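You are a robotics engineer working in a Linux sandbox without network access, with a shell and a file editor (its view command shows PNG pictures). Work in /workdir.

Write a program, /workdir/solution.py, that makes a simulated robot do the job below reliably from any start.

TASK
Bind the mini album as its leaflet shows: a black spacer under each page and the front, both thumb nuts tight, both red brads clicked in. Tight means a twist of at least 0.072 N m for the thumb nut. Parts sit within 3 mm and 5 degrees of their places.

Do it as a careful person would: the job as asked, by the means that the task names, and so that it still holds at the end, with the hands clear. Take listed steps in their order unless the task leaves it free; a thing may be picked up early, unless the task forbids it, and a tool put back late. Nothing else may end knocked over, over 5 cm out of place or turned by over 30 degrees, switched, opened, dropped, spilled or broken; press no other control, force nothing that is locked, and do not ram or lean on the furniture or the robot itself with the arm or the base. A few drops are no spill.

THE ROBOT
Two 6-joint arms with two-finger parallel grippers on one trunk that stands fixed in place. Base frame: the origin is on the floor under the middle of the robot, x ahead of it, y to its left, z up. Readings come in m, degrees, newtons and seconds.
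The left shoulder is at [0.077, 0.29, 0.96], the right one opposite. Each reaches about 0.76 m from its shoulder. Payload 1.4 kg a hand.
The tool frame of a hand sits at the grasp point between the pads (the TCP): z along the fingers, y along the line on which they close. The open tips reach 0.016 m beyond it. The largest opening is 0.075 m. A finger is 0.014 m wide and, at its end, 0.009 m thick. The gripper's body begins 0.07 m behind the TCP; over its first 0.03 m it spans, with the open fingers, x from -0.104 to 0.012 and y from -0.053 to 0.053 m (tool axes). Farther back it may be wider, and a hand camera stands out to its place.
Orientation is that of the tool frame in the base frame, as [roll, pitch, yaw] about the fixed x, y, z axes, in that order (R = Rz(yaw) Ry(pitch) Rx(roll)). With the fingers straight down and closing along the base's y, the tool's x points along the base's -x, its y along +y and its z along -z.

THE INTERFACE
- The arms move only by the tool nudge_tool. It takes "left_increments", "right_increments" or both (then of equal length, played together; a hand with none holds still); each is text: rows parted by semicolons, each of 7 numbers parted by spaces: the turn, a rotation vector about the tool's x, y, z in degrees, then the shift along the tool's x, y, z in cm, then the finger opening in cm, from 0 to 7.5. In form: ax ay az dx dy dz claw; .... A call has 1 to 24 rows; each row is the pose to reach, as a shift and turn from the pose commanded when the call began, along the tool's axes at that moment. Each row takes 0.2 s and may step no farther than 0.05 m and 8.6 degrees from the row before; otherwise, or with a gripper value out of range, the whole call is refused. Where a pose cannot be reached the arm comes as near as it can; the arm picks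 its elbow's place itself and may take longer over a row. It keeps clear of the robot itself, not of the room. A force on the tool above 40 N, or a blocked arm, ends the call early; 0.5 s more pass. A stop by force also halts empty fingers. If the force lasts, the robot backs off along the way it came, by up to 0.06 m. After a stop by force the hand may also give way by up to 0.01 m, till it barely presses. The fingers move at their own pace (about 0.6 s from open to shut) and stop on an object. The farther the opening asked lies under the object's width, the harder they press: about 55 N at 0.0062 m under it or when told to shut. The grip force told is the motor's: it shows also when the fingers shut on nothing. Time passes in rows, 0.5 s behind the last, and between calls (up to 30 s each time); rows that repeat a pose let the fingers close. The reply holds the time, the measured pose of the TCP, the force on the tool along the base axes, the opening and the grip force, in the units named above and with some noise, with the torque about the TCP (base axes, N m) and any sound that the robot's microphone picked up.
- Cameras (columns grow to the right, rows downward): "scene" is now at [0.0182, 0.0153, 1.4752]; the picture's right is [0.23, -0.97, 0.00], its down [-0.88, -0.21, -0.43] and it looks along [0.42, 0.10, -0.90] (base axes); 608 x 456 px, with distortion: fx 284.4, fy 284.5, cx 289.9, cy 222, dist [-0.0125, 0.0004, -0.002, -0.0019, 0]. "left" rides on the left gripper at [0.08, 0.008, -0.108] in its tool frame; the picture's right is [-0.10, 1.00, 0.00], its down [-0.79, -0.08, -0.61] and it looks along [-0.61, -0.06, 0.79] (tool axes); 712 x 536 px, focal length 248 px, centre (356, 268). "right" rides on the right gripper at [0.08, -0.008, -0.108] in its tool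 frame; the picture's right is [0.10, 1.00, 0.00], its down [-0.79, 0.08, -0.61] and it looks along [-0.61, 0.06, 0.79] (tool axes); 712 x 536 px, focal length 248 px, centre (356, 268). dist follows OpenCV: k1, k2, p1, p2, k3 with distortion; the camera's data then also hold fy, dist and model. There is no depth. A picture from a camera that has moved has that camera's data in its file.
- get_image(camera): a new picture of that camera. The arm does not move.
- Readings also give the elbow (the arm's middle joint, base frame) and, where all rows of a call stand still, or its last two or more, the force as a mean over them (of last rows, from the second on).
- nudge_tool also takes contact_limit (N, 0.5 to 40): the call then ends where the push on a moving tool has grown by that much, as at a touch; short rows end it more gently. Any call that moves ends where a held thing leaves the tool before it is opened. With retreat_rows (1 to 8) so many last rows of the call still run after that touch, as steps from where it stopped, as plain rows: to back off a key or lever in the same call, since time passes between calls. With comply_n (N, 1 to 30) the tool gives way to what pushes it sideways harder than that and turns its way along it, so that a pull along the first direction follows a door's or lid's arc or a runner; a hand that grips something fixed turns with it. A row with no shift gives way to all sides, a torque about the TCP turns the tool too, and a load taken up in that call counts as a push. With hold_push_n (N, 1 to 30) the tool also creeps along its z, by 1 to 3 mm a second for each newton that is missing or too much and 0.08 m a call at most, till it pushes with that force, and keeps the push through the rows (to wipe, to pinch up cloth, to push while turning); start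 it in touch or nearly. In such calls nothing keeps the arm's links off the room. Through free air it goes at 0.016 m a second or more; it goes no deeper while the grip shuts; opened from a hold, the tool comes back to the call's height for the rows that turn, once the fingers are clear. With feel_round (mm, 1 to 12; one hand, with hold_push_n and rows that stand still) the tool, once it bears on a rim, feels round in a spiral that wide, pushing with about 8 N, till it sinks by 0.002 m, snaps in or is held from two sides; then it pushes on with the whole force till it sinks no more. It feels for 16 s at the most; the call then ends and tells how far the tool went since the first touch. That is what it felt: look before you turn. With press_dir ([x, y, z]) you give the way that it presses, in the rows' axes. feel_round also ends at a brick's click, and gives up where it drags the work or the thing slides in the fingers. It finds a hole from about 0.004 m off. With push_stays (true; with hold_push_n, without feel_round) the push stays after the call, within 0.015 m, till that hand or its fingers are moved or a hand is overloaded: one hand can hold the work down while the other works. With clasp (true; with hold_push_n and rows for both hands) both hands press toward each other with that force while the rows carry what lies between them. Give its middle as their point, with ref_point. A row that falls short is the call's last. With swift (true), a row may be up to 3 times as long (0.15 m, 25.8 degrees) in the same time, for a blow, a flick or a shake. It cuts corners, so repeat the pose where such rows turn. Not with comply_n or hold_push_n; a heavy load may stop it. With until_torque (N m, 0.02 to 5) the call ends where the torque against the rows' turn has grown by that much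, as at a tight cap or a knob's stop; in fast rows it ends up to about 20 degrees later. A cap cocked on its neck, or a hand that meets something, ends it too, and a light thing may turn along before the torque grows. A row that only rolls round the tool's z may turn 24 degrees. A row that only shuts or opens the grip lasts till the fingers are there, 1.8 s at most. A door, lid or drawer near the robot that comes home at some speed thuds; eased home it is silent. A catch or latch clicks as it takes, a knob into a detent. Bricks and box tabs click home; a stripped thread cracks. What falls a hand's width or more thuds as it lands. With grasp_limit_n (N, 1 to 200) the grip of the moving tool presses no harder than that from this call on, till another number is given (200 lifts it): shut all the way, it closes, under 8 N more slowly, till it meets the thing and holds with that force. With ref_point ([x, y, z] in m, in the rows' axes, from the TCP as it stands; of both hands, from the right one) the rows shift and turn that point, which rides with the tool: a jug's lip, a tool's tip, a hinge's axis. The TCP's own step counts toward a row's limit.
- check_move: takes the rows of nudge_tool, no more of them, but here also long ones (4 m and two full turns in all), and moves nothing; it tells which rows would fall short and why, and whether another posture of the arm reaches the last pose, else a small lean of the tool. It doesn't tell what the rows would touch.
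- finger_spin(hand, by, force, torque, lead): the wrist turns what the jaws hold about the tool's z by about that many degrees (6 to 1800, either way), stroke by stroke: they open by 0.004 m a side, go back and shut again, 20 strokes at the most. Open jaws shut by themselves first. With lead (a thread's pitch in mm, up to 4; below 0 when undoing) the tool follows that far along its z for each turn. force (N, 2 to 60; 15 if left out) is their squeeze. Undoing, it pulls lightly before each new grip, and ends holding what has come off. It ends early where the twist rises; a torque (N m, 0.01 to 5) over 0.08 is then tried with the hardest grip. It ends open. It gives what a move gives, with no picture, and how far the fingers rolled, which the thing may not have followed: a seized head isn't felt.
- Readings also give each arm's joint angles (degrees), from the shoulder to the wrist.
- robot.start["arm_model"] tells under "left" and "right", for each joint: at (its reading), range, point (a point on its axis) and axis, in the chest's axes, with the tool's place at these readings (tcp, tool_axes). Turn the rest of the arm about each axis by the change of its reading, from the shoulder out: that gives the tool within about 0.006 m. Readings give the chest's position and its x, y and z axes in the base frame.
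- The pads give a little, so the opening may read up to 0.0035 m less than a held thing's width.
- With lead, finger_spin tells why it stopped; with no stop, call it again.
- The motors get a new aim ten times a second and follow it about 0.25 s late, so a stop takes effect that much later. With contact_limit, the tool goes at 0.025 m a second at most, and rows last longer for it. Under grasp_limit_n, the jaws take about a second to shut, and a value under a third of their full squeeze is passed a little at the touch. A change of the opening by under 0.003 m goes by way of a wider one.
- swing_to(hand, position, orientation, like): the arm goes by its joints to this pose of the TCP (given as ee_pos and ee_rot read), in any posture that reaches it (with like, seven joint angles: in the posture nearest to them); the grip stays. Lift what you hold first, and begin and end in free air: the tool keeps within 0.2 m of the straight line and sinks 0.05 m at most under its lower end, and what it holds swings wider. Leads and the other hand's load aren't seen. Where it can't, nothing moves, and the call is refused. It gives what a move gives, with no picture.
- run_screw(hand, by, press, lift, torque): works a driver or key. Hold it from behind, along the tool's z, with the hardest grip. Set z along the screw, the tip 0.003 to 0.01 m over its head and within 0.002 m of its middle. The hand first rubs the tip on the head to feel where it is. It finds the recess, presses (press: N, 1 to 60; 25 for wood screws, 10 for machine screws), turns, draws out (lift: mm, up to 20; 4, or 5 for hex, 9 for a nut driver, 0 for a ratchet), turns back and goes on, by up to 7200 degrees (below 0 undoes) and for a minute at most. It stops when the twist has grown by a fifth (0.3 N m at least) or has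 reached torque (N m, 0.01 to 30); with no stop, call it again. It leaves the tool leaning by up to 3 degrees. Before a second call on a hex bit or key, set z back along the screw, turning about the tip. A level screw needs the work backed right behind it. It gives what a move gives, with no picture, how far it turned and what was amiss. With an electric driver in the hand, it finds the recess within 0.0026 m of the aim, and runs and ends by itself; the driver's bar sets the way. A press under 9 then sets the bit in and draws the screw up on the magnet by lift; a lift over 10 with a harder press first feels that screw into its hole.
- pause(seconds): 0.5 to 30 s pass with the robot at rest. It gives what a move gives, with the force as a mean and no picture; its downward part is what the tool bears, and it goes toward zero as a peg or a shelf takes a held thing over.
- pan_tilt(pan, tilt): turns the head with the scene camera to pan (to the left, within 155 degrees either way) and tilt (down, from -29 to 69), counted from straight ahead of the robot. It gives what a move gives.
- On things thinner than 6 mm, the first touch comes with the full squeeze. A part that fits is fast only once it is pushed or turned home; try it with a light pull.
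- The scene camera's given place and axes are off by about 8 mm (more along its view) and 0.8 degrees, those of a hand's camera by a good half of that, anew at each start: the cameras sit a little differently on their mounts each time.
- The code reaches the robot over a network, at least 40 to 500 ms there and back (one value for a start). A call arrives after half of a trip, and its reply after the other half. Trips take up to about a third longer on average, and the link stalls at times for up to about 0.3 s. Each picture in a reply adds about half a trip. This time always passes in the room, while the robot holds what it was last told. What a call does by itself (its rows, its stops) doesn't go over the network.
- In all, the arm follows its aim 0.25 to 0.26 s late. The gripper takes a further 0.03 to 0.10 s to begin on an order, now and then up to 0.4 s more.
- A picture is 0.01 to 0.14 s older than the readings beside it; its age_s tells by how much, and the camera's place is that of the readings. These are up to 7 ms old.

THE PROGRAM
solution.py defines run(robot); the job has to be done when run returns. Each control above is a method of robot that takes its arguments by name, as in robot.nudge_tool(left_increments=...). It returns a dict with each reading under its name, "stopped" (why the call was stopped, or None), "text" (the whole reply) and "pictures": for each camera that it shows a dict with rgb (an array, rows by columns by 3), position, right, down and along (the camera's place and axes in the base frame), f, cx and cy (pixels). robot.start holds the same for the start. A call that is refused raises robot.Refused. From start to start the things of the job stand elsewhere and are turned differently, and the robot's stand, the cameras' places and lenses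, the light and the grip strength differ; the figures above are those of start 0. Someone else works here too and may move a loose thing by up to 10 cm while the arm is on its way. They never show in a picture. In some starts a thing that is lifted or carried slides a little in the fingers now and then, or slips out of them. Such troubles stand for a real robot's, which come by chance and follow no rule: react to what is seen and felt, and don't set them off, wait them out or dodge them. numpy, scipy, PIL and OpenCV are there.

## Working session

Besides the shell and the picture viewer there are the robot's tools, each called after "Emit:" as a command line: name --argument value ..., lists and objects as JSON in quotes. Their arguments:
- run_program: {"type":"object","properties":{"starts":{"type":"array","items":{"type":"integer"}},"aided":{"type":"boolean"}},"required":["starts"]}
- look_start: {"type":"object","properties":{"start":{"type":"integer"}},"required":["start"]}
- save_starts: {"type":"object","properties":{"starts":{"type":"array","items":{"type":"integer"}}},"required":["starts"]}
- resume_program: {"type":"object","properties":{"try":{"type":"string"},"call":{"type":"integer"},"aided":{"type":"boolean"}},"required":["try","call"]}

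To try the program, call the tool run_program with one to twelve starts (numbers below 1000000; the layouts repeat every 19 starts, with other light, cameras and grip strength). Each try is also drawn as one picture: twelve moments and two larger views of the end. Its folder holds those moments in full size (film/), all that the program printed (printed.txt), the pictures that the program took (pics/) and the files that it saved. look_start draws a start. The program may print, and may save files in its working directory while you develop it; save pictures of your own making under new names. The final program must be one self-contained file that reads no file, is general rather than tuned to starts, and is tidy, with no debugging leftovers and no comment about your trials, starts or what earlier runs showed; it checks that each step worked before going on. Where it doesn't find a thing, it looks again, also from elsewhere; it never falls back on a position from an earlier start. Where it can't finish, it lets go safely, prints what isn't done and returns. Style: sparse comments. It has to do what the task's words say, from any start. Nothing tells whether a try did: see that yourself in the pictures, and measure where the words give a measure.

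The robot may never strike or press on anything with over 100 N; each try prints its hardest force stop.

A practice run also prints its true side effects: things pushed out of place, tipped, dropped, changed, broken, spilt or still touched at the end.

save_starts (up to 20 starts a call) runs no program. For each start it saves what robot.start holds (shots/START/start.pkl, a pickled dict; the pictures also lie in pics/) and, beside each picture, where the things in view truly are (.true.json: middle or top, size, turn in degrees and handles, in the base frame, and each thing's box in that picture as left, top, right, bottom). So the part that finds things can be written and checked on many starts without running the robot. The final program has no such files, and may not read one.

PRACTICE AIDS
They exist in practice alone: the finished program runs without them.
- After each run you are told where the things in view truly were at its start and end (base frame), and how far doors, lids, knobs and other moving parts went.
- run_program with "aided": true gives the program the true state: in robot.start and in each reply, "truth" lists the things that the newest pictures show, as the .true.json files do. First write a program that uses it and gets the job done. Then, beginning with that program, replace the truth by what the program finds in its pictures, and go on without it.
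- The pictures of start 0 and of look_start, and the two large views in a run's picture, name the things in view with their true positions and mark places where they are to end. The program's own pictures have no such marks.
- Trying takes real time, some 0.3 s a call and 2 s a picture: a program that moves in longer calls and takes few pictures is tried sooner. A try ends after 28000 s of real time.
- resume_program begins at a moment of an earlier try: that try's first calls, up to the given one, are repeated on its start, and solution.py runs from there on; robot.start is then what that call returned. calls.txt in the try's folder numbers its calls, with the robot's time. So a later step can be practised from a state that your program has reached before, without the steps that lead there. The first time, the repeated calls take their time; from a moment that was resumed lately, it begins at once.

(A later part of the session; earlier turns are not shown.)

```bash
cd /workdir && cat src/a_geom.py src/c_motion.py
```

```text
"""Binds the mini album: spacers, pages and front onto the posts, then the thumb nuts and the brads."""
import re
from collections import namedtuple
from contextlib import suppress
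from functools import lru_cache
from itertools import product

import cv2
import numpy as np
from scipy.ndimage import uniform_filter1d
from scipy.spatial.transform import Rotation

MM = 1e-3
DEG = np.pi / 180
norm = np.linalg.norm
inv = np.linalg.inv
ALL_ROUND = np.arange(0, 360, 6) * DEG


class Trouble(Exception):
    """A step did not work out."""


# ---------------------------------------------------------------- poses (4 x 4)

def pose(p=(0, 0, 0), turn=(0, 0, 0)):
    T = np.eye(4)
    T[:3, :3] = cv2.Rodrigues(np.asarray(turn, float))[0]
    T[:3, 3] = p
    return T


def level(p, yaw):
    return pose(p, (0, 0, yaw))


def apply(T, points):
    return np.asarray(points, float) @ T[:3, :3].T + T[:3, 3]


def turn_of(T):
    sine = np.array([T[2, 1] - T[1, 2], T[0, 2] - T[2, 0], T[1, 0] - T[0, 1]]) / 2
    cosine = (T[0, 0] + T[1, 1] + T[2, 2] - 1) / 2
    if cosine < -.9:
        return Rotation.from_matrix(T[:3, :3]).as_rotvec()
    return sine / np.sinc(np.arctan2(norm(sine), cosine) / np.pi)


def twist(T):
    return np.r_[T[:3, 3], turn_of(T)]


def yaw_of(T):
    return np.arctan2(T[1, 0], T[0, 0])


def lean_of(T):
    return np.arccos(np.clip(T[2, 2], -1, 1))


def wrap(angle):
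    return (angle + np.pi) % (2 * np.pi) - np.pi


def moved(T, shift):
    T = T.copy()
    T[:3, 3] += shift
    return T


def above(T, height):
    return moved(T, (0, 0, height))


def apart(A, B):
    return norm((A - B)[:2, 3])


def between(A, B, count):
    """Even steps from A up to B."""
    way = twist(inv(A) @ B)
    return [A @ pose(t * way[:3], t * way[3:]) for t in np.arange(1, count + 1) / count]


def hand_pose(p, heading, tilt=0.0):
    """Fingers down and leaning toward the heading, with the camera behind them."""
    return level(p, heading) @ pose(turn=(0, np.pi - tilt, 0))


def spread(xy, z, lean, yaw):
    return np.array([xy * MM, xy * MM, z * MM, lean * DEG, lean * DEG, yaw * DEG])


HALF_TURN = level((0, 0, 0), np.pi)
FLIPS = (np.eye(4), HALF_TURN)


# ---------------------------------------------------------------- the arms

JOINTS = [0, 1, 3, 4, 5, 6]
OPEN = .075
FRICTION = np.array([.17, .5, .24, .15, .24, .27]) * DEG     # how far each joint trails its aim
CREEP = np.array([.2, .19, .3, .3, .28, .35]) * DEG         # the travel over which that builds up
STIFFNESS = np.array([80, 80, 80, 10, 10, 10])              # N m per radian
BENT = 26 * DEG                                             # with a straighter elbow the arm strays
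PLAY = .14 * DEG                                            # how far the first link trails its motor
PLATE_EDGE, PLATE_TOP = .171, -.105                         # the mounting plate, in the chest's frame
CAMERA_BOX = np.array(box(62, 98, -26, 26, -126, -90)) * MM
# Errors of an arm's readings: joint zeros, sag, place of the base, seat of the gripper, and a passing rest.
PASSING = spread(.8, .8, .35, .2)
ERRORS = np.r_[[2 * DEG] * 9, [12 * MM] * 3, spread(1.5, 1.5, .6, .6), PASSING]


def slack_after(slack, change):
    """The joints' friction (-1 to 1) after a further turn."""
    way = np.sign(change)
    return way + (slack - way) * np.exp(-abs(change) / CREEP)


def motors_for(goal, link, motor):
    """The motors' angles that bring the links to `goal`, in spite of the first joint's play."""
    turn = goal[0] - link[0]
    return np.r_[goal[0] + PLAY * np.sign(turn) if abs(turn) > .035 * DEG else motor[0], goal[1:]]


@lru_cache(maxsize=None)
def hand_points(width):
    """Points all over the hand and its camera, in the tool frame."""
    half = width / 2 / MM + 29
    solids = [s.points for s in gripper_model(width)] + [CAMERA_BOX, np.array(box(-72, 0, -half, half, -60, -29)) * MM]
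    return np.vstack([(t * p[:, None] + (1 - t) * p).reshape(-1, 3) for p in solids for t in (.17, .33, .5)])


class Arm:
    """One arm with its camera. It learns its own errors, so that poses here are true ones."""

    def __init__(self, robot, side):
        self.robot, self.side = robot, side
        start = robot.start
        model = start['arm_model'][side]
        self.chest = pose(start['chest position'], Rotation.from_matrix(np.array(start['chest axes']).T).as_rotvec())
        axes = np.array(model['axis'], float)[JOINTS] @ self.chest[:3, :3].T
        self.axes = axes / norm(axes, axis=1)[:, None]
        self.points = apply(self.chest, np.array(model['point'])[JOINTS])
        self.screws = np.zeros((6, 4, 4))
        self.screws[:, :3, :3] = np.cross(np.eye(3), self.axes[:, None])
        self.screws[:, :3, 3] = np.cross(self.points, self.axes)
        self.zero = np.radians(model['at'])[JOINTS]
        self.low, self.high = np.radians(model['range'])[JOINTS].T
        self.home = self.chest @ pose(model['tcp'], Rotation.from_matrix(np.array(model['tool_axes']).T).as_rotvec())
        self.errors, self.doubt = np.zeros(len(ERRORS)), np.diag(ERRORS ** 2)
        self.q, self.read = self.zero, self.home
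        self.slack, self.lag, self.load = np.zeros(6), 0.0, np.zeros(6)
        self.claw = OPEN
        self.calibrated = self.parked = self.clicked = False
        self.held = self.grey = None
        self.sense(start)
        self.mount = inv(self.read) @ camera_of(start['pictures'][side])

    def chain(self, q):
        """The tool's pose at joint angles q, and its Jacobian."""
        angles = (q - self.zero)[:, None, None]
        frames = np.eye(4) + np.sin(angles) * self.screws + (1 - np.cos(angles)) * self.screws @ self.screws
        for k in range(1, 6):
            frames[k] = frames[k - 1] @ frames[k]
        T = frames[5] @ self.home
        axes = (frames[:, :3, :3] @ self.axes[..., None])[..., 0].T
        arms = T[:3, 3:] - (frames[:, :3, :3] @ self.points[..., None])[..., 0].T - frames[:, :3, 3].T
        return T, np.vstack([axes[[1, 2, 0]] * arms[[2, 0, 1]] - axes[[2, 0, 1]] * arms[[1, 2, 0]], axes])

    def nominal(self, q):
        return self.chain(q)[0]

    def actual(self, q, errors=None):
        e = self.errors if errors is None else errors
        q = q + e[:6]
        q[1:4] += e[6:9] * self.chain(q)[1][2, 1:4]
        T = self.nominal(q) @ pose(e[12:15], e[15:18])
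        T[:3, :3] = pose(turn=e[21:24])[:3, :3] @ T[:3, :3]
        return moved(T, e[9:12] + e[18:21])

    def link(self):
        return self.q - np.eye(6)[0] * PLAY * self.lag

    def tool(self):
        return self.actual(self.link())

    def solve(self, target, seed=None, model=None):
        """Joint angles for a pose of the tool, or None if it is out of reach."""
        model = model or self.actual
        q = self.guess(target) if seed is None else seed
        for _ in range(16):
            T = model(q)
            miss = np.r_[target[:3, 3] - T[:3, 3], turn_of(target @ T.T)]
            if norm(miss) < 3e-5:
                return q
            J = self.chain(q)[1]
            step = np.linalg.solve(J.T @ J + 1e-6 * np.eye(6), J.T @ miss)
            q = np.clip(q + step * min(1, .5 / abs(step).max()), self.low, self.high)
        return None

    def bearing(self, T):
        return np.arctan2(*(T[1::-1, 3] - self.points[0, 1::-1]))

    def guess(self, target):
        def bearings(T):
            return self.bearing(T), wrap(np.arctan2(-T[0, 1], T[1, 1]) - self.bearing(T))

        q = np.array([0, 45, 85, 45, 90, 0]) * DEG
        change = np.subtract(bearings(target), bearings(self.nominal(q)))
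        q[[0, 5]] += wrap(change) * np.sign(self.axes[[0, 5], 2])
        return np.clip(q, self.low, self.high)

    def ease(self, target, width=OPEN, clear=8 * MM):
        """How far (in degrees) a pose keeps from the joints' limits; negative if it cannot be taken."""
        q = self.solve(target)
        if q is None:
            return -1.0
        for T in (moved(target, -self.errors[9:12]), self.nominal(q)):
            x, _, z = apply(inv(self.chest) @ T, hand_points(width)).T
            if np.maximum(x - PLATE_EDGE, z - PLATE_TOP).min() < clear:
                return -1.0
        room = np.minimum(q - self.low, self.high - q) / DEG
        return min(room.min(), 2 * (q[2] - BENT) / DEG)

    def inward(self, T):
        return -np.array([np.cos(self.bearing(T)), np.sin(self.bearing(T)), 0])

    def drawn_in(self, target):
        """A far pose, drawn toward the shoulder by as much as it takes to keep the elbow bent."""
        far = norm((target[:3, 3] - self.points[0])[:2]) > .35
        for shift in np.arange(0, 60 * far, 4) * MM:
            T = moved(target, shift * self.inward(target))
            q = self.solve(T)
            if q is not None and q[2] > BENT:
                return T
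        return target

    def sense(self, reply):
        turn = Rotation.from_euler('xyz', reply[self.side + '_ee_rot'], degrees=True).as_rotvec()
        read = pose(reply[self.side + '_ee_pos'], turn)
        q = np.radians(reply[self.side + '_joint angles'])[JOINTS]
        finer = self.solve(read, q, self.nominal)
        q = q if finer is None or abs(finer - q).max() > .5 * DEG else finer
        way = twist(inv(self.read) @ read)
        self.forget(np.exp(-norm(way[:3]) / .08 - norm(way[3:]) / .5))
        self.lag = np.clip(self.lag + (q[0] - self.q[0]) / PLAY, -1, 1)
        self.slack = slack_after(self.slack, q - self.q)
        self.q, self.read, self.reply = q, read, reply
        self.width = reply[self.side + '_gripper_width']
        for word in re.findall('snap|click|pop', ' '.join(re.findall('heard:.*', reply['text']))):
            self.clicked = word != 'pop'

    def forget(self, keep):
        fade = np.r_[np.ones(18), np.full(6, keep)]
        fresh = np.r_[np.full(6, (.05 * DEG) ** 2 * (1 - keep)), np.zeros(12), PASSING ** 2 * (1.03 - keep ** 2)]
        self.errors = self.errors * fade
        self.doubt = self.doubt * np.outer(fade, fade) + np.diag(fresh)

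    def send(self, rows, **options):
        """Plays poses given in the tool's frame."""
        text = ';'.join(' '.join('%.4f' % v for v in (*turn_of(T) / DEG, *T[:3, 3] * 100, self.claw * 100)) for T in rows)
        try:
            self.sense(self.robot.nudge_tool(**{self.side + '_increments': text}, **options))
        except self.robot.Refused as refusal:
            raise Trouble('a move was refused: %s' % refusal)
        if self.reply['stopped']:
            self.load = np.zeros(6)
            raise Trouble('the %s arm was stopped: %s' % (self.side, self.reply['stopped']))

    def command(self):
        """The joints' present aim, from which the next rows count; under load it lies beyond what the tool touches."""
        return self.q + self.slack * FRICTION + self.load

    def bearing_down(self, q, force):
        """How far the joints' aim has to lie beyond q for a downward push."""
        return -force * self.chain(q)[1][2] / STIFFNESS

    def step(self, goal, pace, straight=True):
        """One call toward the link angles `goal`, making up for friction and play."""
        change = goal - self.link()
        goal = motors_for(goal, self.link(), self.q)
        begin = self.command()
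        aim = goal + slack_after(self.slack, goal - self.q) * FRICTION
        if norm(self.chain(self.q)[1][:3] @ change) < 2 * MM:
            aim -= .2 * (aim - begin + self.load)
        first, last = self.nominal(begin), self.nominal(aim)
        way = [self.nominal(begin + t * (aim - begin)) for t in np.linspace(0, 1, 9)]
        angle = max(norm(turn_of(inv(a) @ b)) for a, b in zip(way, way[1:])) * 8
        count = int(np.ceil(max(norm((last - first)[:3, 3]) / pace, angle / (7 * DEG), 1e-3)))
        speeds = np.r_[.5, np.ones(count - 1), .35, .15] if count > 1 or norm((last - first)[:3, 3]) > 3 * MM else np.ones(1)
        rows = []
        for t in (np.cumsum(speeds) / speeds.sum())[:24]:
            T = self.nominal(begin + t * (aim - begin))
            if straight:
                T[:3, 3] = first[:3, 3] + t * (last - first)[:3, 3]
            rows.append(inv(first) @ T)
        self.load = np.zeros(6)
        self.send(rows)

    def miss(self, target):
        off = twist(inv(target) @ self.tool())
        return max(norm(off[:3]), norm(off[3:]) * .05)

    def angles(self, target, seed=None):
        goal = self.solve(target, seed)
        if goal is None:
            raise Trouble('a pose is out of reach')
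        return goal

    def go(self, target, within=4 * MM, pace=35 * MM, tries=5, until=None):
        goal, short = self.angles(target), np.zeros(6)
        for _ in range(tries):
            self.step(goal, pace)
            if 'at its end' in self.reply['text']:
                self.step(goal, pace, straight=False)
            push = self.reply[self.side + '_wrist_force'][2]
            if push > 5.5:
                self.load = self.bearing_down(self.q, push)
            if push > 5.5 or (until() if until else self.miss(target) < within):
                break
            if 'out of reach' in self.reply['text'] and self.miss(target) > max(within, 6 * MM):
                raise Trouble('the %s arm falls short of a pose' % self.side)
            before, short = short, goal - self.link()
            first, second = (self.chain(self.q)[1][:3] @ np.c_[before, short]).T
            if norm(first) < 30 * MM and first @ second > (4 * MM) ** 2:
                self.load = before + short
                break

    def play(self, path, forces=0.0, **options):
        """Follows poses, one a row, bearing down with the given forces."""
        first = self.nominal(self.command())
        link, motor, slack = self.link(), self.q, self.slack
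        rows = []
        for k, (target, force) in enumerate(zip(path, np.broadcast_to(forces, len(path))), 1):
            link, before = self.angles(target, link), link
            motor, before = motors_for(link, before, motor), motor
            slack = slack_after(slack, motor - before)
            aim = motor + slack * FRICTION + self.bearing_down(motor, force) + max(1 - k / 3, 0) * self.load
            rows.append(inv(first) @ self.nominal(aim))
        self.send(rows, **options)
        self.load = aim - self.q - self.slack * FRICTION

    def press(self, target, force, rows=8):
        self.play(between(self.tool(), target, rows), np.linspace(0, force, rows))

    def feel(self, contact, sway, force, phase, ease_off):
        """Sinks to the pose where what is held catches, and bears down more and more while it sways two ways."""
        start = 2.5 * MM * ease_off
        path = between(self.tool(), above(contact, start), 3)
        for k in range(1, 22):
            swing = np.sin(phase + 2 * np.pi * k / np.array([5, 14])) @ sway * min(1, k / 2, (21 - k) / 2)
            path.append(above(moved(contact, swing), start * max(1 - k / 6, 0)))
        self.play(path, force * np.clip((np.arange(24) - 8) / 14, 0 if ease_off else .25, 1))

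    def relax(self):
        if norm(self.chain(self.q)[1][:3] @ self.load) > MM:
            self.step(self.link(), 8 * MM)

    def rise(self, height):
        """Up to a height, as far as the arm reaches."""
        for gap in np.arange(height - self.tool()[2, 3], 3 * MM, -5 * MM):
            target = self.drawn_in(above(self.tool(), gap))
            if self.solve(target) is not None:
                self.go(target, tries=1, pace=20 * MM)
                break

    def grip(self, width, force=None):
        self.claw = float(np.clip(width, 0, OPEN))
        aim = self.command()
        self.send([np.eye(4)] * 2, **({'grasp_limit_n': force} if force else {}))
        self.load += aim - self.command()

    def look(self, table):
        tool = self.tool()
        view = View(self.robot.get_image(camera=self.side)['pictures'][self.side], tool @ self.mount)
        view.link = self.link()
        view.hide(gripper_model(self.width), tool)
        return view.balance(np.r_[tool[:2, 3], table], .15, self.grey)

    def learn(self, view, found, known):
        """A thing known to be at `known` was found elsewhere: that is the arm's own error (a Kalman step)."""
        relative = inv(view.camera) @ found.T
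        noise = 5 * inv(found.info + np.diag(spread(50, 50, 30, 30) ** -2)) + np.diag(spread(.15, .25, .1, .05) ** 2)

        def offset(errors):
            return twist(inv(known) @ self.actual(view.link, errors) @ self.mount @ relative)

        errors = self.errors
        for again in range(3):
            here = offset(errors)
            H = np.stack([offset(errors + d) - here for d in np.eye(len(errors)) * 1e-5], 1) / 1e-5
            news = here + H @ (self.errors - errors)
            surprise = news @ np.linalg.solve(H @ self.doubt @ H.T + noise, news)
            if surprise > 25 and not again:
                self.doubt[18:, 18:] += np.diag(PASSING ** 2) * surprise / 12
            gain = self.doubt @ H.T @ inv(H @ self.doubt @ H.T + noise)
            errors = self.errors - gain @ news
        self.errors, self.doubt = errors, self.doubt - gain @ H @ self.doubt
        view.camera = self.actual(view.link) @ self.mount

    def seat_camera(self, views):
        """Finds the camera's true seat on the hand from the open fingers, which stand out in the mean of the views."""
        mean = View(dict(views[0].picture, rgb=np.mean([v.raw for v in views], axis=0)), self.mount)
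        fingers = placed(gripper_model(OPEN), inv(self.mount))
        starts = [self.mount @ pose(shift * MM) for shift in np.vstack([np.diag([7, 7, 12]), np.diag([-7, -7, -12])])]
        found = best_of(fit(mean, fingers, T, spread(5, 8, .4, .4), (14, 12, 10, 7, 5, 3, 2, 1.5)) for T in [self.mount] + starts)
        if found.score < .8:
            return False
        self.mount = self.mount @ inv(found.T) @ self.mount
        return True
```

Emit:
run_program --starts '[280,281,282,283,284,285,286,287,288,289,290,291]'

```text
start 280: the program ran to its end; ended at 1126 s after 618 calls; force stops 0; side effects: none; picture: runs/037_start280/film.png
truly, at the start (base frame, m): spacer strip middle [0.407, 0.134, 0.76], turned 49.0 degrees; album page middle [0.279, 0.135, 0.761], turned -137.0 degrees; spacer strip middle [0.443, 0.104, 0.76], turned 49.0 degrees; album page middle [0.577, -0.221, 0.761], turned 32.0 degrees; spacer strip middle [0.478, 0.073, 0.76], turned 49.0 degrees; album page middle [0.53, -0.144, 0.761], turned 32.0 degrees; spacer strip middle [0.514, 0.042, 0.76], turned 49.0 degrees; album page middle [0.218, 0.201, 0.761], turned -137.0 degrees; spacer strip middle [0.549, 0.011, 0.76], turned 49.0 degrees; album front middle [0.317, 0.271, 0.759], turned -51.0 degrees; thumb nut middle [0.484, -0.076, 0.752], turned -151.0 degrees; berry brad middle [0.69, -0.048, 0.757], turned -144.0 degrees; thumb nut middle [0.602, -0.07, 0.752], turned -110.0 degrees; berry brad middle [0.719, -0.088, 0.757], turned -144.0 degrees; cover rest middle [0.317, 0.271, 0.751], turned 39.0 degrees; page rest middle [0.248, 0.168, 0.751], turned -47.0 degrees
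truly, at the end (base frame, m): spacer strip middle [0.391, -0.012, 0.786], turned -45.0 degrees; album page middle [0.377, -0.027, 0.767], turned -45.0 degrees; spacer strip middle [0.391, -0.012, 0.78], turned -45.0 degrees; album page middle [0.377, -0.026, 0.773], turned -45.0 degrees; spacer strip middle [0.391, -0.012, 0.774], turned -45.0 degrees; album page middle [0.377, -0.027, 0.779], turned -45.0 degrees; album page middle [0.377, -0.026, 0.785], turned -45.0 degrees; spacer strip middle [0.391, -0.012, 0.762], turned -45.0 degrees; album front middle [0.377, -0.027, 0.789], turned -45.0 degrees; thumb nut middle [0.42, -0.04, 0.797], turned 158.0 degrees; berry brad middle [0.333, -0.001, 0.793], turned -114.0 degrees; thumb nut middle [0.363, 0.017, 0.797], turned -167.0 degrees; berry brad middle [0.403, -0.07, 0.793], turned -141.0 degrees; red gift box right lid wing middle [0.205, 0.432, 0.746], turned to 0.0 degrees (shut 90.0, open 0.0); cover rest middle [0.317, 0.271, 0.751], turned 39.0 degrees; red gift box lid middle [0.14, 0.494, 0.746], turned to -0.0 degrees (shut 90.0, open 0.0)
truly, parts that move: red gift box right lid wing turns from 90 (shut) to 0 (open) degrees: 0 at the start, 0 to 0 on the way, 0 at the end; red gift box lid turns from 90 (shut) to 0 (open) degrees: -0 at the start, -0 to -0 on the way, -0 at the end
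The album is bound.

start 281: the program ran to its end; ended at 1107 s after 602 calls; force stops 0; side effects: none; picture: runs/037_start281/film.png
truly, at the start (base frame, m): spacer strip middle [0.406, 0.148, 0.76], turned 49.0 degrees; album page middle [0.271, 0.14, 0.761], turned -133.0 degrees; spacer strip middle [0.442, 0.117, 0.76], turned 49.0 degrees; album page middle [0.594, -0.196, 0.761], turned 41.0 degrees; spacer strip middle [0.477, 0.086, 0.76], turned 49.0 degrees; album page middle [0.534, -0.128, 0.761], turned 41.0 degrees; spacer strip middle [0.512, 0.055, 0.76], turned 49.0 degrees; album page middle [0.205, 0.202, 0.761], turned -133.0 degrees; spacer strip middle [0.548, 0.024, 0.76], turned 49.0 degrees; album front middle [0.326, 0.277, 0.759], turned -48.0 degrees; thumb nut middle [0.598, -0.027, 0.752], turned -140.0 degrees; berry brad middle [0.662, -0.107, 0.757], turned -116.0 degrees; thumb nut middle [0.616, -0.067, 0.752], turned -106.0 degrees; berry brad middle [0.707, -0.129, 0.757], turned -116.0 degrees; page rest middle [0.238, 0.171, 0.751], turned -43.0 degrees; album back middle [0.377, -0.026, 0.778], turned -45.0 degrees
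truly, at the end (base frame, m): spacer strip middle [0.391, -0.013, 0.786], turned -45.0 degrees; album page middle [0.377, -0.027, 0.767], turned -45.0 degrees; album page middle [0.377, -0.027, 0.773], turned -45.0 degrees; spacer strip middle [0.392, -0.012, 0.774], turned -45.0 degrees; album page middle [0.377, -0.027, 0.779], turned -45.0 degrees; spacer strip middle [0.392, -0.012, 0.768], turned -45.0 degrees; album page middle [0.376, -0.027, 0.784], turned -45.0 degrees; spacer strip middle [0.391, -0.012, 0.762], turned -45.0 degrees; album front middle [0.377, -0.027, 0.789], turned -45.0 degrees; thumb nut middle [0.42, -0.04, 0.797], turned 147.0 degrees; berry brad middle [0.333, -0.002, 0.793], turned -87.0 degrees; thumb nut middle [0.363, 0.016, 0.797], turned 177.0 degrees; berry brad middle [0.402, -0.071, 0.793], turned -151.0 degrees; red gift box right lid wing middle [0.205, 0.432, 0.746], turned to 0.0 degrees (shut 90.0, open 0.0); cover rest middle [0.326, 0.277, 0.751], turned 42.0 degrees; red gift box lid middle [0.14, 0.494, 0.746], turned to -0.0 degrees (shut 90.0, open 0.0)
truly, parts that move: red gift box right lid wing turns from 90 (shut) to 0 (open) degrees: 0 at the start, 0 to 0 on the way, 0 at the end; red gift box lid turns from 90 (shut) to 0 (open) degrees: -0 at the start, -0 to -0 on the way, -0 at the end; red gift box tuck flap turns from 90 (shut) to 0 (open) degrees: -0 at the start, -0 to -0 on the way, -0 at the end; red gift box right inner wall turns from 90 (shut) to 0 (open) degrees: 0 at the start, 0 to 0 on the way, 0 at the end; red gift box right wall top turns from 90 (shut) to 0 (open) degrees: -0 at the start, -0 to -0 on the way, -0 at the end
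The album is bound.

start 282: the program ran to its end; ended at 1249 s after 652 calls; force stops 0; side effects: none; picture: runs/037_start282/film.png
truly, at the start (base frame, m): spacer strip middle [0.408, 0.158, 0.76], turned 43.0 degrees; album page middle [0.274, 0.091, 0.761], turned -135.0 degrees; spacer strip middle [0.441, 0.124, 0.76], turned 43.0 degrees; album page middle [0.593, -0.202, 0.761], turned 57.0 degrees; spacer strip middle [0.473, 0.09, 0.76], turned 43.0 degrees; album page middle [0.518, -0.153, 0.761], turned 57.0 degrees; spacer strip middle [0.505, 0.056, 0.76], turned 43.0 degrees; album page middle [0.21, 0.155, 0.761], turned -135.0 degrees; spacer strip middle [0.538, 0.022, 0.76], turned 43.0 degrees; album front middle [0.324, 0.258, 0.759], turned -64.0 degrees; thumb nut middle [0.504, -0.064, 0.752], turned -137.0 degrees; berry brad middle [0.642, -0.012, 0.757], turned -149.0 degrees; thumb nut middle [0.584, -0.075, 0.752], turned -105.0 degrees; berry brad middle [0.667, -0.055, 0.757], turned -149.0 degrees; page rest middle [0.242, 0.123, 0.751], turned -45.0 degrees; cover rest middle [0.324, 0.258, 0.751], turned 26.0 degrees
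truly, at the end (base frame, m): album page middle [0.376, -0.026, 0.767], turned -46.0 degrees; album page middle [0.376, -0.026, 0.773], turned -45.0 degrees; spacer strip middle [0.39, -0.012, 0.774], turned -45.0 degrees; album page middle [0.376, -0.027, 0.779], turned -45.0 degrees; album page middle [0.376, -0.026, 0.785], turned -45.0 degrees; spacer strip middle [0.391, -0.011, 0.762], turned -45.0 degrees; album front middle [0.376, -0.026, 0.789], turned -45.0 degrees; thumb nut middle [0.419, -0.04, 0.797], turned 152.0 degrees; berry brad middle [0.332, -0.001, 0.793], turned -119.0 degrees; thumb nut middle [0.362, 0.017, 0.797], turned -151.0 degrees; berry brad middle [0.401, -0.07, 0.793], turned -179.0 degrees; red gift box right lid wing middle [0.205, 0.432, 0.746], turned to 0.0 degrees (shut 90.0, open 0.0); cover rest middle [0.324, 0.258, 0.751], turned 26.0 degrees; red gift box lid middle [0.14, 0.493, 0.746], turned to -0.0 degrees (shut 90.0, open 0.0); red gift box tuck flap middle [0.19, 0.543, 0.746], turned to -0.0 degrees (shut 90.0, open 0.0); page rest middle [0.242, 0.123, 0.751], turned -45.0 degrees
truly, parts that move: red gift box right lid wing turns from 90 (shut) to 0 (open) degrees: 0 at the start, 0 to 0 on the way, 0 at the end; red gift box lid turns from 90 (shut) to 0 (open) degrees: -0 at the start, -0 to -0 on the way, -0 at the end; red gift box tuck flap turns from 90 (shut) to 0 (open) degrees: -0 at the start, -0 to -0 on the way, -0 at the end
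The album is bound.

start 283: the program ran to its end; ended at 1153 s after 612 calls; force stops 0; side effects: none; picture: runs/037_start283/film.png
truly, at the start (base frame, m): spacer strip middle [0.41, 0.146, 0.76], turned 39.0 degrees; album page middle [0.267, 0.075, 0.761], turned -134.0 degrees; spacer strip middle [0.439, 0.11, 0.76], turned 39.0 degrees; album page middle [0.589, -0.202, 0.761], turned 42.0 degrees; spacer strip middle [0.468, 0.073, 0.76], turned 39.0 degrees; album page middle [0.529, -0.135, 0.761], turned 42.0 degrees; spacer strip middle [0.498, 0.036, 0.76], turned 39.0 degrees; album page middle [0.202, 0.138, 0.761], turned -134.0 degrees; spacer strip middle [0.527, -0.001, 0.76], turned 39.0 degrees; album front middle [0.325, 0.256, 0.759], turned -59.0 degrees; thumb nut middle [0.619, -0.057, 0.752], turned -95.0 degrees; berry brad middle [0.651, -0.021, 0.757], turned -135.0 degrees; thumb nut middle [0.661, -0.092, 0.752], turned -146.0 degrees; berry brad middle [0.686, -0.057, 0.757], turned -135.0 degrees; page rest middle [0.234, 0.107, 0.751], turned -44.0 degrees; cover rest middle [0.325, 0.256, 0.751], turned 31.0 degrees
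truly, at the end (base frame, m): spacer strip middle [0.391, -0.012, 0.786], turned -45.0 degrees; album page middle [0.377, -0.025, 0.767], turned -45.0 degrees; spacer strip middle [0.391, -0.012, 0.78], turned -45.0 degrees; album page middle [0.377, -0.026, 0.773], turned -45.0 degrees; spacer strip middle [0.392, -0.012, 0.774], turned -45.0 degrees; album page middle [0.377, -0.027, 0.779], turned -45.0 degrees; spacer strip middle [0.392, -0.012, 0.768], turned -45.0 degrees; album page middle [0.376, -0.027, 0.785], turned -45.0 degrees; spacer strip middle [0.391, -0.012, 0.762], turned -45.0 degrees; album front middle [0.376, -0.027, 0.789], turned -45.0 degrees; thumb nut middle [0.419, -0.04, 0.797], turned -161.0 degrees; berry brad middle [0.333, -0.001, 0.793], turned -105.0 degrees; thumb nut middle [0.363, 0.017, 0.797], turned 152.0 degrees; berry brad middle [0.402, -0.071, 0.793], turned -164.0 degrees; red gift box right lid wing middle [0.205, 0.432, 0.746], turned to 0.0 degrees (shut 90.0, open 0.0); cover rest middle [0.325, 0.256, 0.751], turned 31.0 degrees
truly, parts that move: red gift box right lid wing turns from 90 (shut) to 0 (open) degrees: 0 at the start, 0 to 0 on the way, 0 at the end; red gift box right back ear turns from 90 (shut) to 0 (open) degrees: 0 at the start, 0 to 0 on the way, 0 at the end; red gift box right inner wall turns from 90 (shut) to 0 (open) degrees: 0 at the start, 0 to 0 on the way, 0 at the end
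The album is bound.

start 284: the program ran to its end; ended at 1192 s after 612 calls; force stops 0; side effects: none; picture: runs/037_start284/film.png
truly, at the start (base frame, m): spacer strip middle [0.416, 0.146, 0.76], turned 45.0 degrees; album page middle [0.276, 0.138, 0.761], turned -129.0 degrees; spacer strip middle [0.45, 0.113, 0.76], turned 45.0 degrees; album page middle [0.602, -0.198, 0.761], turned 45.0 degrees; spacer strip middle [0.483, 0.08, 0.76], turned 45.0 degrees; album page middle [0.539, -0.134, 0.761], turned 45.0 degrees; spacer strip middle [0.516, 0.047, 0.76], turned 45.0 degrees; album page middle [0.206, 0.195, 0.761], turned -129.0 degrees; spacer strip middle [0.549, 0.014, 0.76], turned 45.0 degrees; album front middle [0.361, 0.24, 0.759], turned -53.0 degrees; thumb nut middle [0.574, -0.035, 0.752], turned -139.0 degrees; berry brad middle [0.675, -0.017, 0.757], turned -109.0 degrees; thumb nut middle [0.625, -0.064, 0.752], turned -159.0 degrees; berry brad middle [0.722, -0.034, 0.757], turned -109.0 degrees; page rest middle [0.241, 0.166, 0.751], turned -39.0 degrees; album back middle [0.377, -0.026, 0.778], turned -45.0 degrees
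truly, at the end (base frame, m): spacer strip middle [0.39, -0.012, 0.786], turned -45.0 degrees; album page middle [0.376, -0.026, 0.767], turned -45.0 degrees; spacer strip middle [0.391, -0.012, 0.78], turned -45.0 degrees; album page middle [0.376, -0.026, 0.773], turned -45.0 degrees; spacer strip middle [0.391, -0.011, 0.774], turned -45.0 degrees; album page middle [0.376, -0.026, 0.779], turned -45.0 degrees; album page middle [0.376, -0.026, 0.784], turned -45.0 degrees; spacer strip middle [0.391, -0.011, 0.762], turned -45.0 degrees; album front middle [0.377, -0.027, 0.789], turned -45.0 degrees; thumb nut middle [0.419, -0.04, 0.797], turned 151.0 degrees; berry brad middle [0.333, -0.002, 0.793], turned -80.0 degrees; thumb nut middle [0.363, 0.017, 0.797], turned 108.0 degrees; berry brad middle [0.402, -0.07, 0.793], turned -120.0 degrees; red gift box right lid wing middle [0.205, 0.432, 0.746], turned to 0.0 degrees (shut 90.0, open 0.0); red gift box lid middle [0.14, 0.494, 0.746], turned to -0.0 degrees (shut 90.0, open 0.0); cover rest middle [0.361, 0.24, 0.751], turned 37.0 degrees
truly, parts that move: red gift box right lid wing turns from 90 (shut) to 0 (open) degrees: 0 at the start, 0 to 0 on the way, 0 at the end; red gift box right back ear turns from 90 (shut) to 0 (open) degrees: 0 at the start, 0 to 0 on the way, 0 at the end; red gift box lid turns from 90 (shut) to 0 (open) degrees: -0 at the start, -0 to -0 on the way, -0 at the end; red gift box right inner wall turns from 90 (shut) to 0 (open) degrees: 0 at the start, 0 to 0 on the way, 0 at the end
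The album is bound.

start 285: the program ran to its end; ended at 1025 s after 571 calls; force stops 0; side effects: none; picture: runs/037_start285/film.png
truly, at the start (base frame, m): spacer strip middle [0.412, 0.16, 0.76], turned 38.0 degrees; album page middle [0.259, 0.115, 0.761], turned -143.0 degrees; spacer strip middle [0.441, 0.123, 0.76], turned 38.0 degrees; album page middle [0.59, -0.182, 0.761], turned 58.0 degrees; spacer strip middle [0.47, 0.086, 0.76], turned 38.0 degrees; album page middle [0.514, -0.134, 0.761], turned 58.0 degrees; spacer strip middle [0.498, 0.049, 0.76], turned 38.0 degrees; album page middle [0.206, 0.188, 0.761], turned -143.0 degrees; spacer strip middle [0.527, 0.012, 0.76], turned 38.0 degrees; album front middle [0.328, 0.275, 0.759], turned -45.0 degrees; thumb nut middle [0.578, -0.046, 0.752], turned -148.0 degrees; berry brad middle [0.624, -0.009, 0.757], turned -148.0 degrees; thumb nut middle [0.683, -0.138, 0.752], turned -134.0 degrees; berry brad middle [0.65, -0.052, 0.757], turned -148.0 degrees; album back middle [0.377, -0.026, 0.778], turned -45.0 degrees; page rest middle [0.233, 0.152, 0.751], turned -53.0 degrees
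truly, at the end (base frame, m): spacer strip middle [0.391, -0.012, 0.786], turned -45.0 degrees; album page middle [0.376, -0.026, 0.767], turned -45.0 degrees; spacer strip middle [0.39, -0.012, 0.78], turned -45.0 degrees; album page middle [0.376, -0.027, 0.773], turned -45.0 degrees; album page middle [0.376, -0.026, 0.779], turned -46.0 degrees; spacer strip middle [0.391, -0.012, 0.768], turned -45.0 degrees; album page middle [0.376, -0.026, 0.785], turned -45.0 degrees; spacer strip middle [0.391, -0.011, 0.762], turned -45.0 degrees; album front middle [0.377, -0.027, 0.789], turned -44.0 degrees; thumb nut middle [0.419, -0.04, 0.797], turned 151.0 degrees; berry brad middle [0.333, -0.002, 0.793], turned -149.0 degrees; thumb nut middle [0.362, 0.017, 0.797], turned -168.0 degrees; berry brad middle [0.403, -0.07, 0.793], turned -176.0 degrees; red gift box right lid wing middle [0.205, 0.432, 0.746], turned to 0.0 degrees (shut 90.0, open 0.0); cover rest middle [0.328, 0.275, 0.751], turned 45.0 degrees; red gift box lid middle [0.14, 0.494, 0.746], turned to -0.0 degrees (shut 90.0, open 0.0)
truly, parts that move: red gift box right lid wing turns from 90 (shut) to 0 (open) degrees: 0 at the start, 0 to 0 on the way, 0 at the end; red gift box right back ear turns from 90 (shut) to 0 (open) degrees: 0 at the start, 0 to 0 on the way, 0 at the end; red gift box lid turns from 90 (shut) to 0 (open) degrees: -0 at the start, -0 to -0 on the way, -0 at the end
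The album is bound.

start 286: the program ran to its end; ended at 1030 s after 584 calls; force stops 0; side effects: none; picture: runs/037_start286/film.png
truly, at the start (base frame, m): spacer strip middle [0.414, 0.131, 0.76], turned 45.0 degrees; album page middle [0.276, 0.109, 0.761], turned -144.0 degrees; spacer strip middle [0.447, 0.098, 0.76], turned 45.0 degrees; album page middle [0.59, -0.218, 0.761], turned 53.0 degrees; spacer strip middle [0.481, 0.064, 0.76], turned 45.0 degrees; album page middle [0.518, -0.164, 0.761], turned 53.0 degrees; spacer strip middle [0.514, 0.031, 0.76], turned 45.0 degrees; album page middle [0.223, 0.181, 0.761], turned -144.0 degrees; spacer strip middle [0.547, -0.002, 0.76], turned 45.0 degrees; album front middle [0.321, 0.259, 0.759], turned -38.0 degrees; thumb nut middle [0.599, -0.039, 0.752], turned -105.0 degrees; berry brad middle [0.634, -0.072, 0.757], turned -131.0 degrees; thumb nut middle [0.59, -0.096, 0.752], turned -135.0 degrees; berry brad middle [0.671, -0.105, 0.757], turned -131.0 degrees; page rest middle [0.249, 0.145, 0.751], turned -54.0 degrees; cover rest middle [0.321, 0.259, 0.751], turned 52.0 degrees
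truly, at the end (base frame, m): spacer strip middle [0.392, -0.012, 0.786], turned -45.0 degrees; album page middle [0.377, -0.027, 0.767], turned -44.0 degrees; spacer strip middle [0.391, -0.012, 0.78], turned -45.0 degrees; album page middle [0.377, -0.027, 0.773], turned -45.0 degrees; spacer strip middle [0.391, -0.013, 0.774], turned -45.0 degrees; album page middle [0.377, -0.027, 0.779], turned -45.0 degrees; spacer strip middle [0.391, -0.012, 0.768], turned -44.0 degrees; album page middle [0.377, -0.027, 0.785], turned -45.0 degrees; spacer strip middle [0.392, -0.012, 0.762], turned -45.0 degrees; album front middle [0.377, -0.028, 0.789], turned -45.0 degrees; thumb nut middle [0.363, 0.016, 0.797], turned -151.0 degrees; berry brad middle [0.333, -0.002, 0.793], turned -131.0 degrees; thumb nut middle [0.42, -0.041, 0.797], turned 167.0 degrees; berry brad middle [0.402, -0.071, 0.793], turned -161.0 degrees; red gift box right lid wing middle [0.205, 0.432, 0.746], turned to 0.0 degrees (shut 90.0, open 0.0); cover rest middle [0.321, 0.259, 0.751], turned 52.0 degrees
truly, parts that move: red gift box right lid wing turns from 90 (shut) to 0 (open) degrees: 0 at the start, 0 to 0 on the way, 0 at the end; red gift box right inner wall turns from 90 (shut) to 0 (open) degrees: 0 at the start, 0 to 0 on the way, 0 at the end
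The album is bound.

start 287: the program ran to its end; ended at 1053 s after 593 calls; force stops 0; side effects: none; picture: runs/037_start287/film.png
truly, at the start (base frame, m): spacer strip middle [0.404, 0.128, 0.76], turned 45.0 degrees; album page middle [0.282, 0.093, 0.761], turned -135.0 degrees; spacer strip middle [0.437, 0.095, 0.76], turned 45.0 degrees; album page middle [0.585, -0.208, 0.761], turned 52.0 degrees; spacer strip middle [0.47, 0.062, 0.76], turned 45.0 degrees; album page middle [0.514, -0.153, 0.761], turned 52.0 degrees; spacer strip middle [0.504, 0.029, 0.76], turned 45.0 degrees; album page middle [0.219, 0.157, 0.761], turned -135.0 degrees; spacer strip middle [0.537, -0.004, 0.76], turned 45.0 degrees; album front middle [0.327, 0.229, 0.759], turned -29.0 degrees; thumb nut middle [0.619, -0.065, 0.752], turned -148.0 degrees; berry brad middle [0.635, -0.005, 0.757], turned -140.0 degrees; thumb nut middle [0.646, -0.097, 0.752], turned -113.0 degrees; berry brad middle [0.667, -0.044, 0.757], turned -140.0 degrees; album back middle [0.377, -0.026, 0.778], turned -45.0 degrees; page rest middle [0.25, 0.125, 0.751], turned -45.0 degrees
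truly, at the end (base frame, m): spacer strip middle [0.39, -0.012, 0.786], turned -45.0 degrees; album page middle [0.377, -0.026, 0.767], turned -45.0 degrees; spacer strip middle [0.39, -0.012, 0.78], turned -45.0 degrees; album page middle [0.376, -0.027, 0.773], turned -45.0 degrees; spacer strip middle [0.391, -0.012, 0.774], turned -45.0 degrees; album page middle [0.377, -0.026, 0.779], turned -45.0 degrees; spacer strip middle [0.39, -0.012, 0.768], turned 135.0 degrees; album page middle [0.376, -0.026, 0.784], turned -45.0 degrees; spacer strip middle [0.391, -0.011, 0.762], turned 135.0 degrees; album front middle [0.376, -0.027, 0.789], turned -45.0 degrees; thumb nut middle [0.419, -0.04, 0.797], turned 122.0 degrees; berry brad middle [0.333, -0.002, 0.793], turned -112.0 degrees; thumb nut middle [0.363, 0.016, 0.797], turned -167.0 degrees; berry brad middle [0.402, -0.071, 0.793], turned -141.0 degrees; red gift box right lid wing middle [0.205, 0.432, 0.746], turned to 0.0 degrees (shut 90.0, open 0.0); red gift box lid middle [0.14, 0.494, 0.746], turned to -0.0 degrees (shut 90.0, open 0.0)
truly, parts that move: red gift box right lid wing turns from 90 (shut) to 0 (open) degrees: 0 at the start, 0 to 0 on the way, 0 at the end; red gift box right back ear turns from 90 (shut) to 0 (open) degrees: 0 at the start, 0 to 0 on the way, 0 at the end; red gift box lid turns from 90 (shut) to 0 (open) degrees: -0 at the start, -0 to -0 on the way, -0 at the end; red gift box right inner wall turns from 90 (shut) to 0 (open) degrees: 0 at the start, 0 to 0 on the way, 0 at the end; red gift box right outer wall turns from 90 (shut) to 0 (open) degrees: -0 at the start, -0 to -0 on the way, -0 at the end
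The album is bound.

start 288: the program ran to its end; ended at 1179 s after 591 calls; force stops 0; side effects: none; picture: runs/037_start288/film.png
truly, at the start (base frame, m): spacer strip middle [0.411, 0.158, 0.76], turned 40.0 degrees; album page middle [0.268, 0.111, 0.761], turned -138.0 degrees; spacer strip middle [0.441, 0.122, 0.76], turned 40.0 degrees; album page middle [0.556, -0.195, 0.761], turned 50.0 degrees; spacer strip middle [0.471, 0.086, 0.76], turned 40.0 degrees; album page middle [0.487, -0.137, 0.761], turned 50.0 degrees; spacer strip middle [0.501, 0.05, 0.76], turned 40.0 degrees; album page middle [0.208, 0.178, 0.761], turned -138.0 degrees; spacer strip middle [0.532, 0.014, 0.76], turned 40.0 degrees; album front middle [0.3, 0.264, 0.759], turned -51.0 degrees; thumb nut middle [0.592, -0.1, 0.752], turned -112.0 degrees; berry brad middle [0.637, -0.021, 0.757], turned -139.0 degrees; thumb nut middle [0.652, -0.123, 0.752], turned -115.0 degrees; berry brad middle [0.67, -0.059, 0.757], turned -139.0 degrees; page rest middle [0.238, 0.144, 0.751], turned -48.0 degrees; album back middle [0.377, -0.026, 0.778], turned -45.0 degrees
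truly, at the end (base frame, m): spacer strip middle [0.391, -0.012, 0.786], turned -45.0 degrees; album page middle [0.376, -0.026, 0.767], turned -46.0 degrees; spacer strip middle [0.391, -0.012, 0.78], turned -46.0 degrees; album page middle [0.376, -0.026, 0.773], turned -45.0 degrees; spacer strip middle [0.391, -0.011, 0.774], turned -46.0 degrees; album page middle [0.377, -0.026, 0.779], turned -46.0 degrees; spacer strip middle [0.392, -0.011, 0.768], turned -45.0 degrees; album page middle [0.376, -0.026, 0.784], turned -46.0 degrees; spacer strip middle [0.391, -0.012, 0.762], turned -46.0 degrees; album front middle [0.377, -0.027, 0.789], turned -45.0 degrees; thumb nut middle [0.42, -0.04, 0.797], turned -177.0 degrees; berry brad middle [0.333, -0.001, 0.793], turned -140.0 degrees; thumb nut middle [0.363, 0.017, 0.797], turned 160.0 degrees; berry brad middle [0.403, -0.071, 0.793], turned -170.0 degrees; red gift box right lid wing middle [0.205, 0.432, 0.746], turned to 0.0 degrees (shut 90.0, open 0.0); cover rest middle [0.3, 0.264, 0.751], turned 39.0 degrees
truly, parts that move: red gift box right lid wing turns from 90 (shut) to 0 (open) degrees: 0 at the start, 0 to 0 on the way, 0 at the end; red gift box lid turns from 90 (shut) to 0 (open) degrees: -0 at the start, -0 to -0 on the way, -0 at the end; red gift box tuck flap turns from 90 (shut) to 0 (open) degrees: -0 at the start, -0 to -0 on the way, -0 at the end; red gift box right inner wall turns from 90 (shut) to 0 (open) degrees: 0 at the start, 0 to 0 on the way, 0 at the end; red gift box right wall top turns from 90 (shut) to 0 (open) degrees: -0 at the start, -0 to -0 on the way, -0 at the end
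The album is bound.

start 289: the program ran to its end; ended at 1147 s after 582 calls; force stops 0; side effects: none; picture: runs/037_start289/film.png
truly, at the start (base frame, m): spacer strip middle [0.398, 0.142, 0.76], turned 51.0 degrees; album page middle [0.276, 0.13, 0.761], turned -129.0 degrees; spacer strip middle [0.434, 0.112, 0.76], turned 51.0 degrees; album page middle [0.574, -0.19, 0.761], turned 41.0 degrees; spacer strip middle [0.471, 0.083, 0.76], turned 51.0 degrees; album page middle [0.514, -0.123, 0.761], turned 41.0 degrees; spacer strip middle [0.507, 0.053, 0.76], turned 51.0 degrees; album page middle [0.206, 0.187, 0.761], turned -129.0 degrees; spacer strip middle [0.543, 0.023, 0.76], turned 51.0 degrees; album front middle [0.33, 0.281, 0.759], turned -74.0 degrees; thumb nut middle [0.582, -0.061, 0.752], turned -139.0 degrees; berry brad middle [0.617, 0.001, 0.757], turned -145.0 degrees; thumb nut middle [0.679, -0.113, 0.752], turned -117.0 degrees; berry brad middle [0.646, -0.04, 0.757], turned -145.0 degrees; page rest middle [0.241, 0.158, 0.751], turned -39.0 degrees; cover rest middle [0.33, 0.281, 0.751], turned 16.0 degrees
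truly, at the end (base frame, m): spacer strip middle [0.39, -0.012, 0.786], turned -45.0 degrees; album page middle [0.376, -0.027, 0.767], turned -45.0 degrees; album page middle [0.376, -0.026, 0.773], turned -45.0 degrees; album page middle [0.376, -0.026, 0.779], turned -45.0 degrees; spacer strip middle [0.391, -0.012, 0.768], turned -45.0 degrees; album page middle [0.376, -0.026, 0.785], turned -45.0 degrees; spacer strip middle [0.391, -0.012, 0.762], turned -45.0 degrees; album front middle [0.376, -0.027, 0.789], turned -45.0 degrees; thumb nut middle [0.419, -0.04, 0.797], turned 153.0 degrees; berry brad middle [0.332, -0.002, 0.793], turned -144.0 degrees; thumb nut middle [0.362, 0.017, 0.797], turned -169.0 degrees; berry brad middle [0.402, -0.071, 0.793], turned -174.0 degrees; red gift box right lid wing middle [0.205, 0.432, 0.746], turned to 0.0 degrees (shut 90.0, open 0.0); cover rest middle [0.33, 0.281, 0.751], turned 16.0 degrees; red gift box lid middle [0.14, 0.493, 0.746], turned to -0.0 degrees (shut 90.0, open 0.0); red gift box tuck flap middle [0.19, 0.543, 0.746], turned to -0.0 degrees (shut 90.0, open 0.0)
truly, parts that move: red gift box right lid wing turns from 90 (shut) to 0 (open) degrees: 0 at the start, 0 to 0 on the way, 0 at the end; red gift box right back ear turns from 90 (shut) to 0 (open) degrees: 0 at the start, 0 to 0 on the way, 0 at the end; red gift box lid turns from 90 (shut) to 0 (open) degrees: -0 at the start, -0 to -0 on the way, -0 at the end; red gift box tuck flap turns from 90 (shut) to 0 (open) degrees: -0 at the start, -0 to -0 on the way, -0 at the end
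The album is bound.

start 290: the program ran to its end; ended at 1173 s after 600 calls; force stops 0; side effects: none; picture: runs/037_start290/film.png
truly, at the start (base frame, m): spacer strip middle [0.427, 0.142, 0.76], turned 48.0 degrees; album page middle [0.282, 0.1, 0.761], turned -126.0 degrees; spacer strip middle [0.461, 0.11, 0.76], turned 48.0 degrees; album page middle [0.591, -0.221, 0.761], turned 40.0 degrees; spacer strip middle [0.496, 0.078, 0.76], turned 48.0 degrees; album page middle [0.534, -0.152, 0.761], turned 40.0 degrees; spacer strip middle [0.531, 0.047, 0.76], turned 48.0 degrees; album page middle [0.209, 0.152, 0.761], turned -126.0 degrees; spacer strip middle [0.566, 0.015, 0.76], turned 48.0 degrees; album front middle [0.328, 0.228, 0.759], turned -44.0 degrees; thumb nut middle [0.506, -0.051, 0.752], turned -121.0 degrees; berry brad middle [0.689, -0.055, 0.757], turned -141.0 degrees; thumb nut middle [0.678, -0.125, 0.752], turned -127.0 degrees; berry brad middle [0.721, -0.094, 0.757], turned -141.0 degrees; page rest middle [0.245, 0.126, 0.751], turned -36.0 degrees; cover rest middle [0.328, 0.228, 0.751], turned 46.0 degrees
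truly, at the end (base frame, m): spacer strip middle [0.392, -0.012, 0.786], turned -45.0 degrees; album page middle [0.377, -0.027, 0.767], turned -45.0 degrees; album page middle [0.378, -0.026, 0.773], turned -45.0 degrees; spacer strip middle [0.391, -0.012, 0.774], turned -45.0 degrees; album page middle [0.378, -0.027, 0.779], turned -45.0 degrees; spacer strip middle [0.392, -0.012, 0.768], turned -45.0 degrees; album page middle [0.377, -0.026, 0.785], turned -45.0 degrees; spacer strip middle [0.392, -0.012, 0.762], turned -45.0 degrees; album front middle [0.377, -0.027, 0.789], turned -45.0 degrees; thumb nut middle [0.42, -0.04, 0.797], turned -178.0 degrees; berry brad middle [0.333, -0.001, 0.793], turned -111.0 degrees; thumb nut middle [0.364, 0.017, 0.797], turned -169.0 degrees; berry brad middle [0.403, -0.071, 0.793], turned -169.0 degrees; red gift box right lid wing middle [0.205, 0.432, 0.746], turned to 0.0 degrees (shut 90.0, open 0.0); cover rest middle [0.327, 0.228, 0.751], turned 46.0 degrees; red gift box lid middle [0.14, 0.493, 0.746], turned to -0.0 degrees (shut 90.0, open 0.0)
truly, parts that move: red gift box right lid wing turns from 90 (shut) to 0 (open) degrees: 0 at the start, 0 to 0 on the way, 0 at the end; red gift box right back ear turns from 90 (shut) to 0 (open) degrees: 0 at the start, 0 to 0 on the way, 0 at the end; red gift box lid turns from 90 (shut) to 0 (open) degrees: -0 at the start, -0 to -0 on the way, -0 at the end
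The album is bound.

start 291: the program ran to its end; ended at 1196 s after 591 calls; force stops 0; side effects: none; picture: runs/037_start291/film.png
truly, at the start (base frame, m): spacer strip middle [0.42, 0.136, 0.76], turned 45.0 degrees; album page middle [0.266, 0.115, 0.761], turned -136.0 degrees; spacer strip middle [0.453, 0.103, 0.76], turned 45.0 degrees; album page middle [0.572, -0.21, 0.761], turned 42.0 degrees; spacer strip middle [0.487, 0.07, 0.76], turned 45.0 degrees; album page middle [0.512, -0.143, 0.761], turned 42.0 degrees; spacer strip middle [0.52, 0.036, 0.76], turned 45.0 degrees; album page middle [0.203, 0.18, 0.761], turned -136.0 degrees; spacer strip middle [0.553, 0.003, 0.76], turned 45.0 degrees; album front middle [0.343, 0.235, 0.759], turned -54.0 degrees; thumb nut middle [0.599, -0.056, 0.752], turned -131.0 degrees; thumb nut middle [0.626, 0.015, 0.752], turned -122.0 degrees; page rest middle [0.234, 0.147, 0.751], turned -46.0 degrees; cover rest middle [0.343, 0.235, 0.751], turned 36.0 degrees; album back middle [0.377, -0.026, 0.778], turned -45.0 degrees; spacer rest middle [0.487, 0.07, 0.751], turned -45.0 degrees
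truly, at the end (base frame, m): spacer strip middle [0.39, -0.012, 0.786], turned -45.0 degrees; album page middle [0.376, -0.027, 0.767], turned -45.0 degrees; spacer strip middle [0.39, -0.012, 0.78], turned -45.0 degrees; album page middle [0.376, -0.026, 0.773], turned -45.0 degrees; spacer strip middle [0.391, -0.011, 0.774], turned -45.0 degrees; album page middle [0.376, -0.026, 0.779], turned -45.0 degrees; spacer strip middle [0.391, -0.012, 0.768], turned -45.0 degrees; album page middle [0.376, -0.026, 0.784], turned -45.0 degrees; spacer strip middle [0.391, -0.012, 0.762], turned -45.0 degrees; album front middle [0.376, -0.027, 0.789], turned -45.0 degrees; thumb nut middle [0.419, -0.04, 0.797], turned 162.0 degrees; berry brad middle [0.332, -0.001, 0.793], turned -118.0 degrees; thumb nut middle [0.363, 0.016, 0.797], turned 179.0 degrees; berry brad middle [0.401, -0.07, 0.793], turned -147.0 degrees; red gift box right lid wing middle [0.205, 0.432, 0.746], turned to 0.0 degrees (shut 90.0, open 0.0); red gift box lid middle [0.14, 0.494, 0.746], turned to -0.0 degrees (shut 90.0, open 0.0)
truly, parts that move: red gift box right lid wing turns from 90 (shut) to 0 (open) degrees: 0 at the start, 0 to 0 on the way, 0 at the end; red gift box lid turns from 90 (shut) to 0 (open) degrees: -0 at the start, -0 to -0 on the way, -0 at the end; red gift box tuck flap turns from 90 (shut) to 0 (open) degrees: -0 at the start, -0 to -0 on the way, -0 at the end; red gift box right inner wall turns from 90 (shut) to 0 (open) degrees: 0 at the start, 0 to 0 on the way, 0 at the end; red gift box right wall top turns from 90 (shut) to 0 (open) degrees: -0 at the start, -0 to -0 on the way, -0 at the end
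The album is bound.
```

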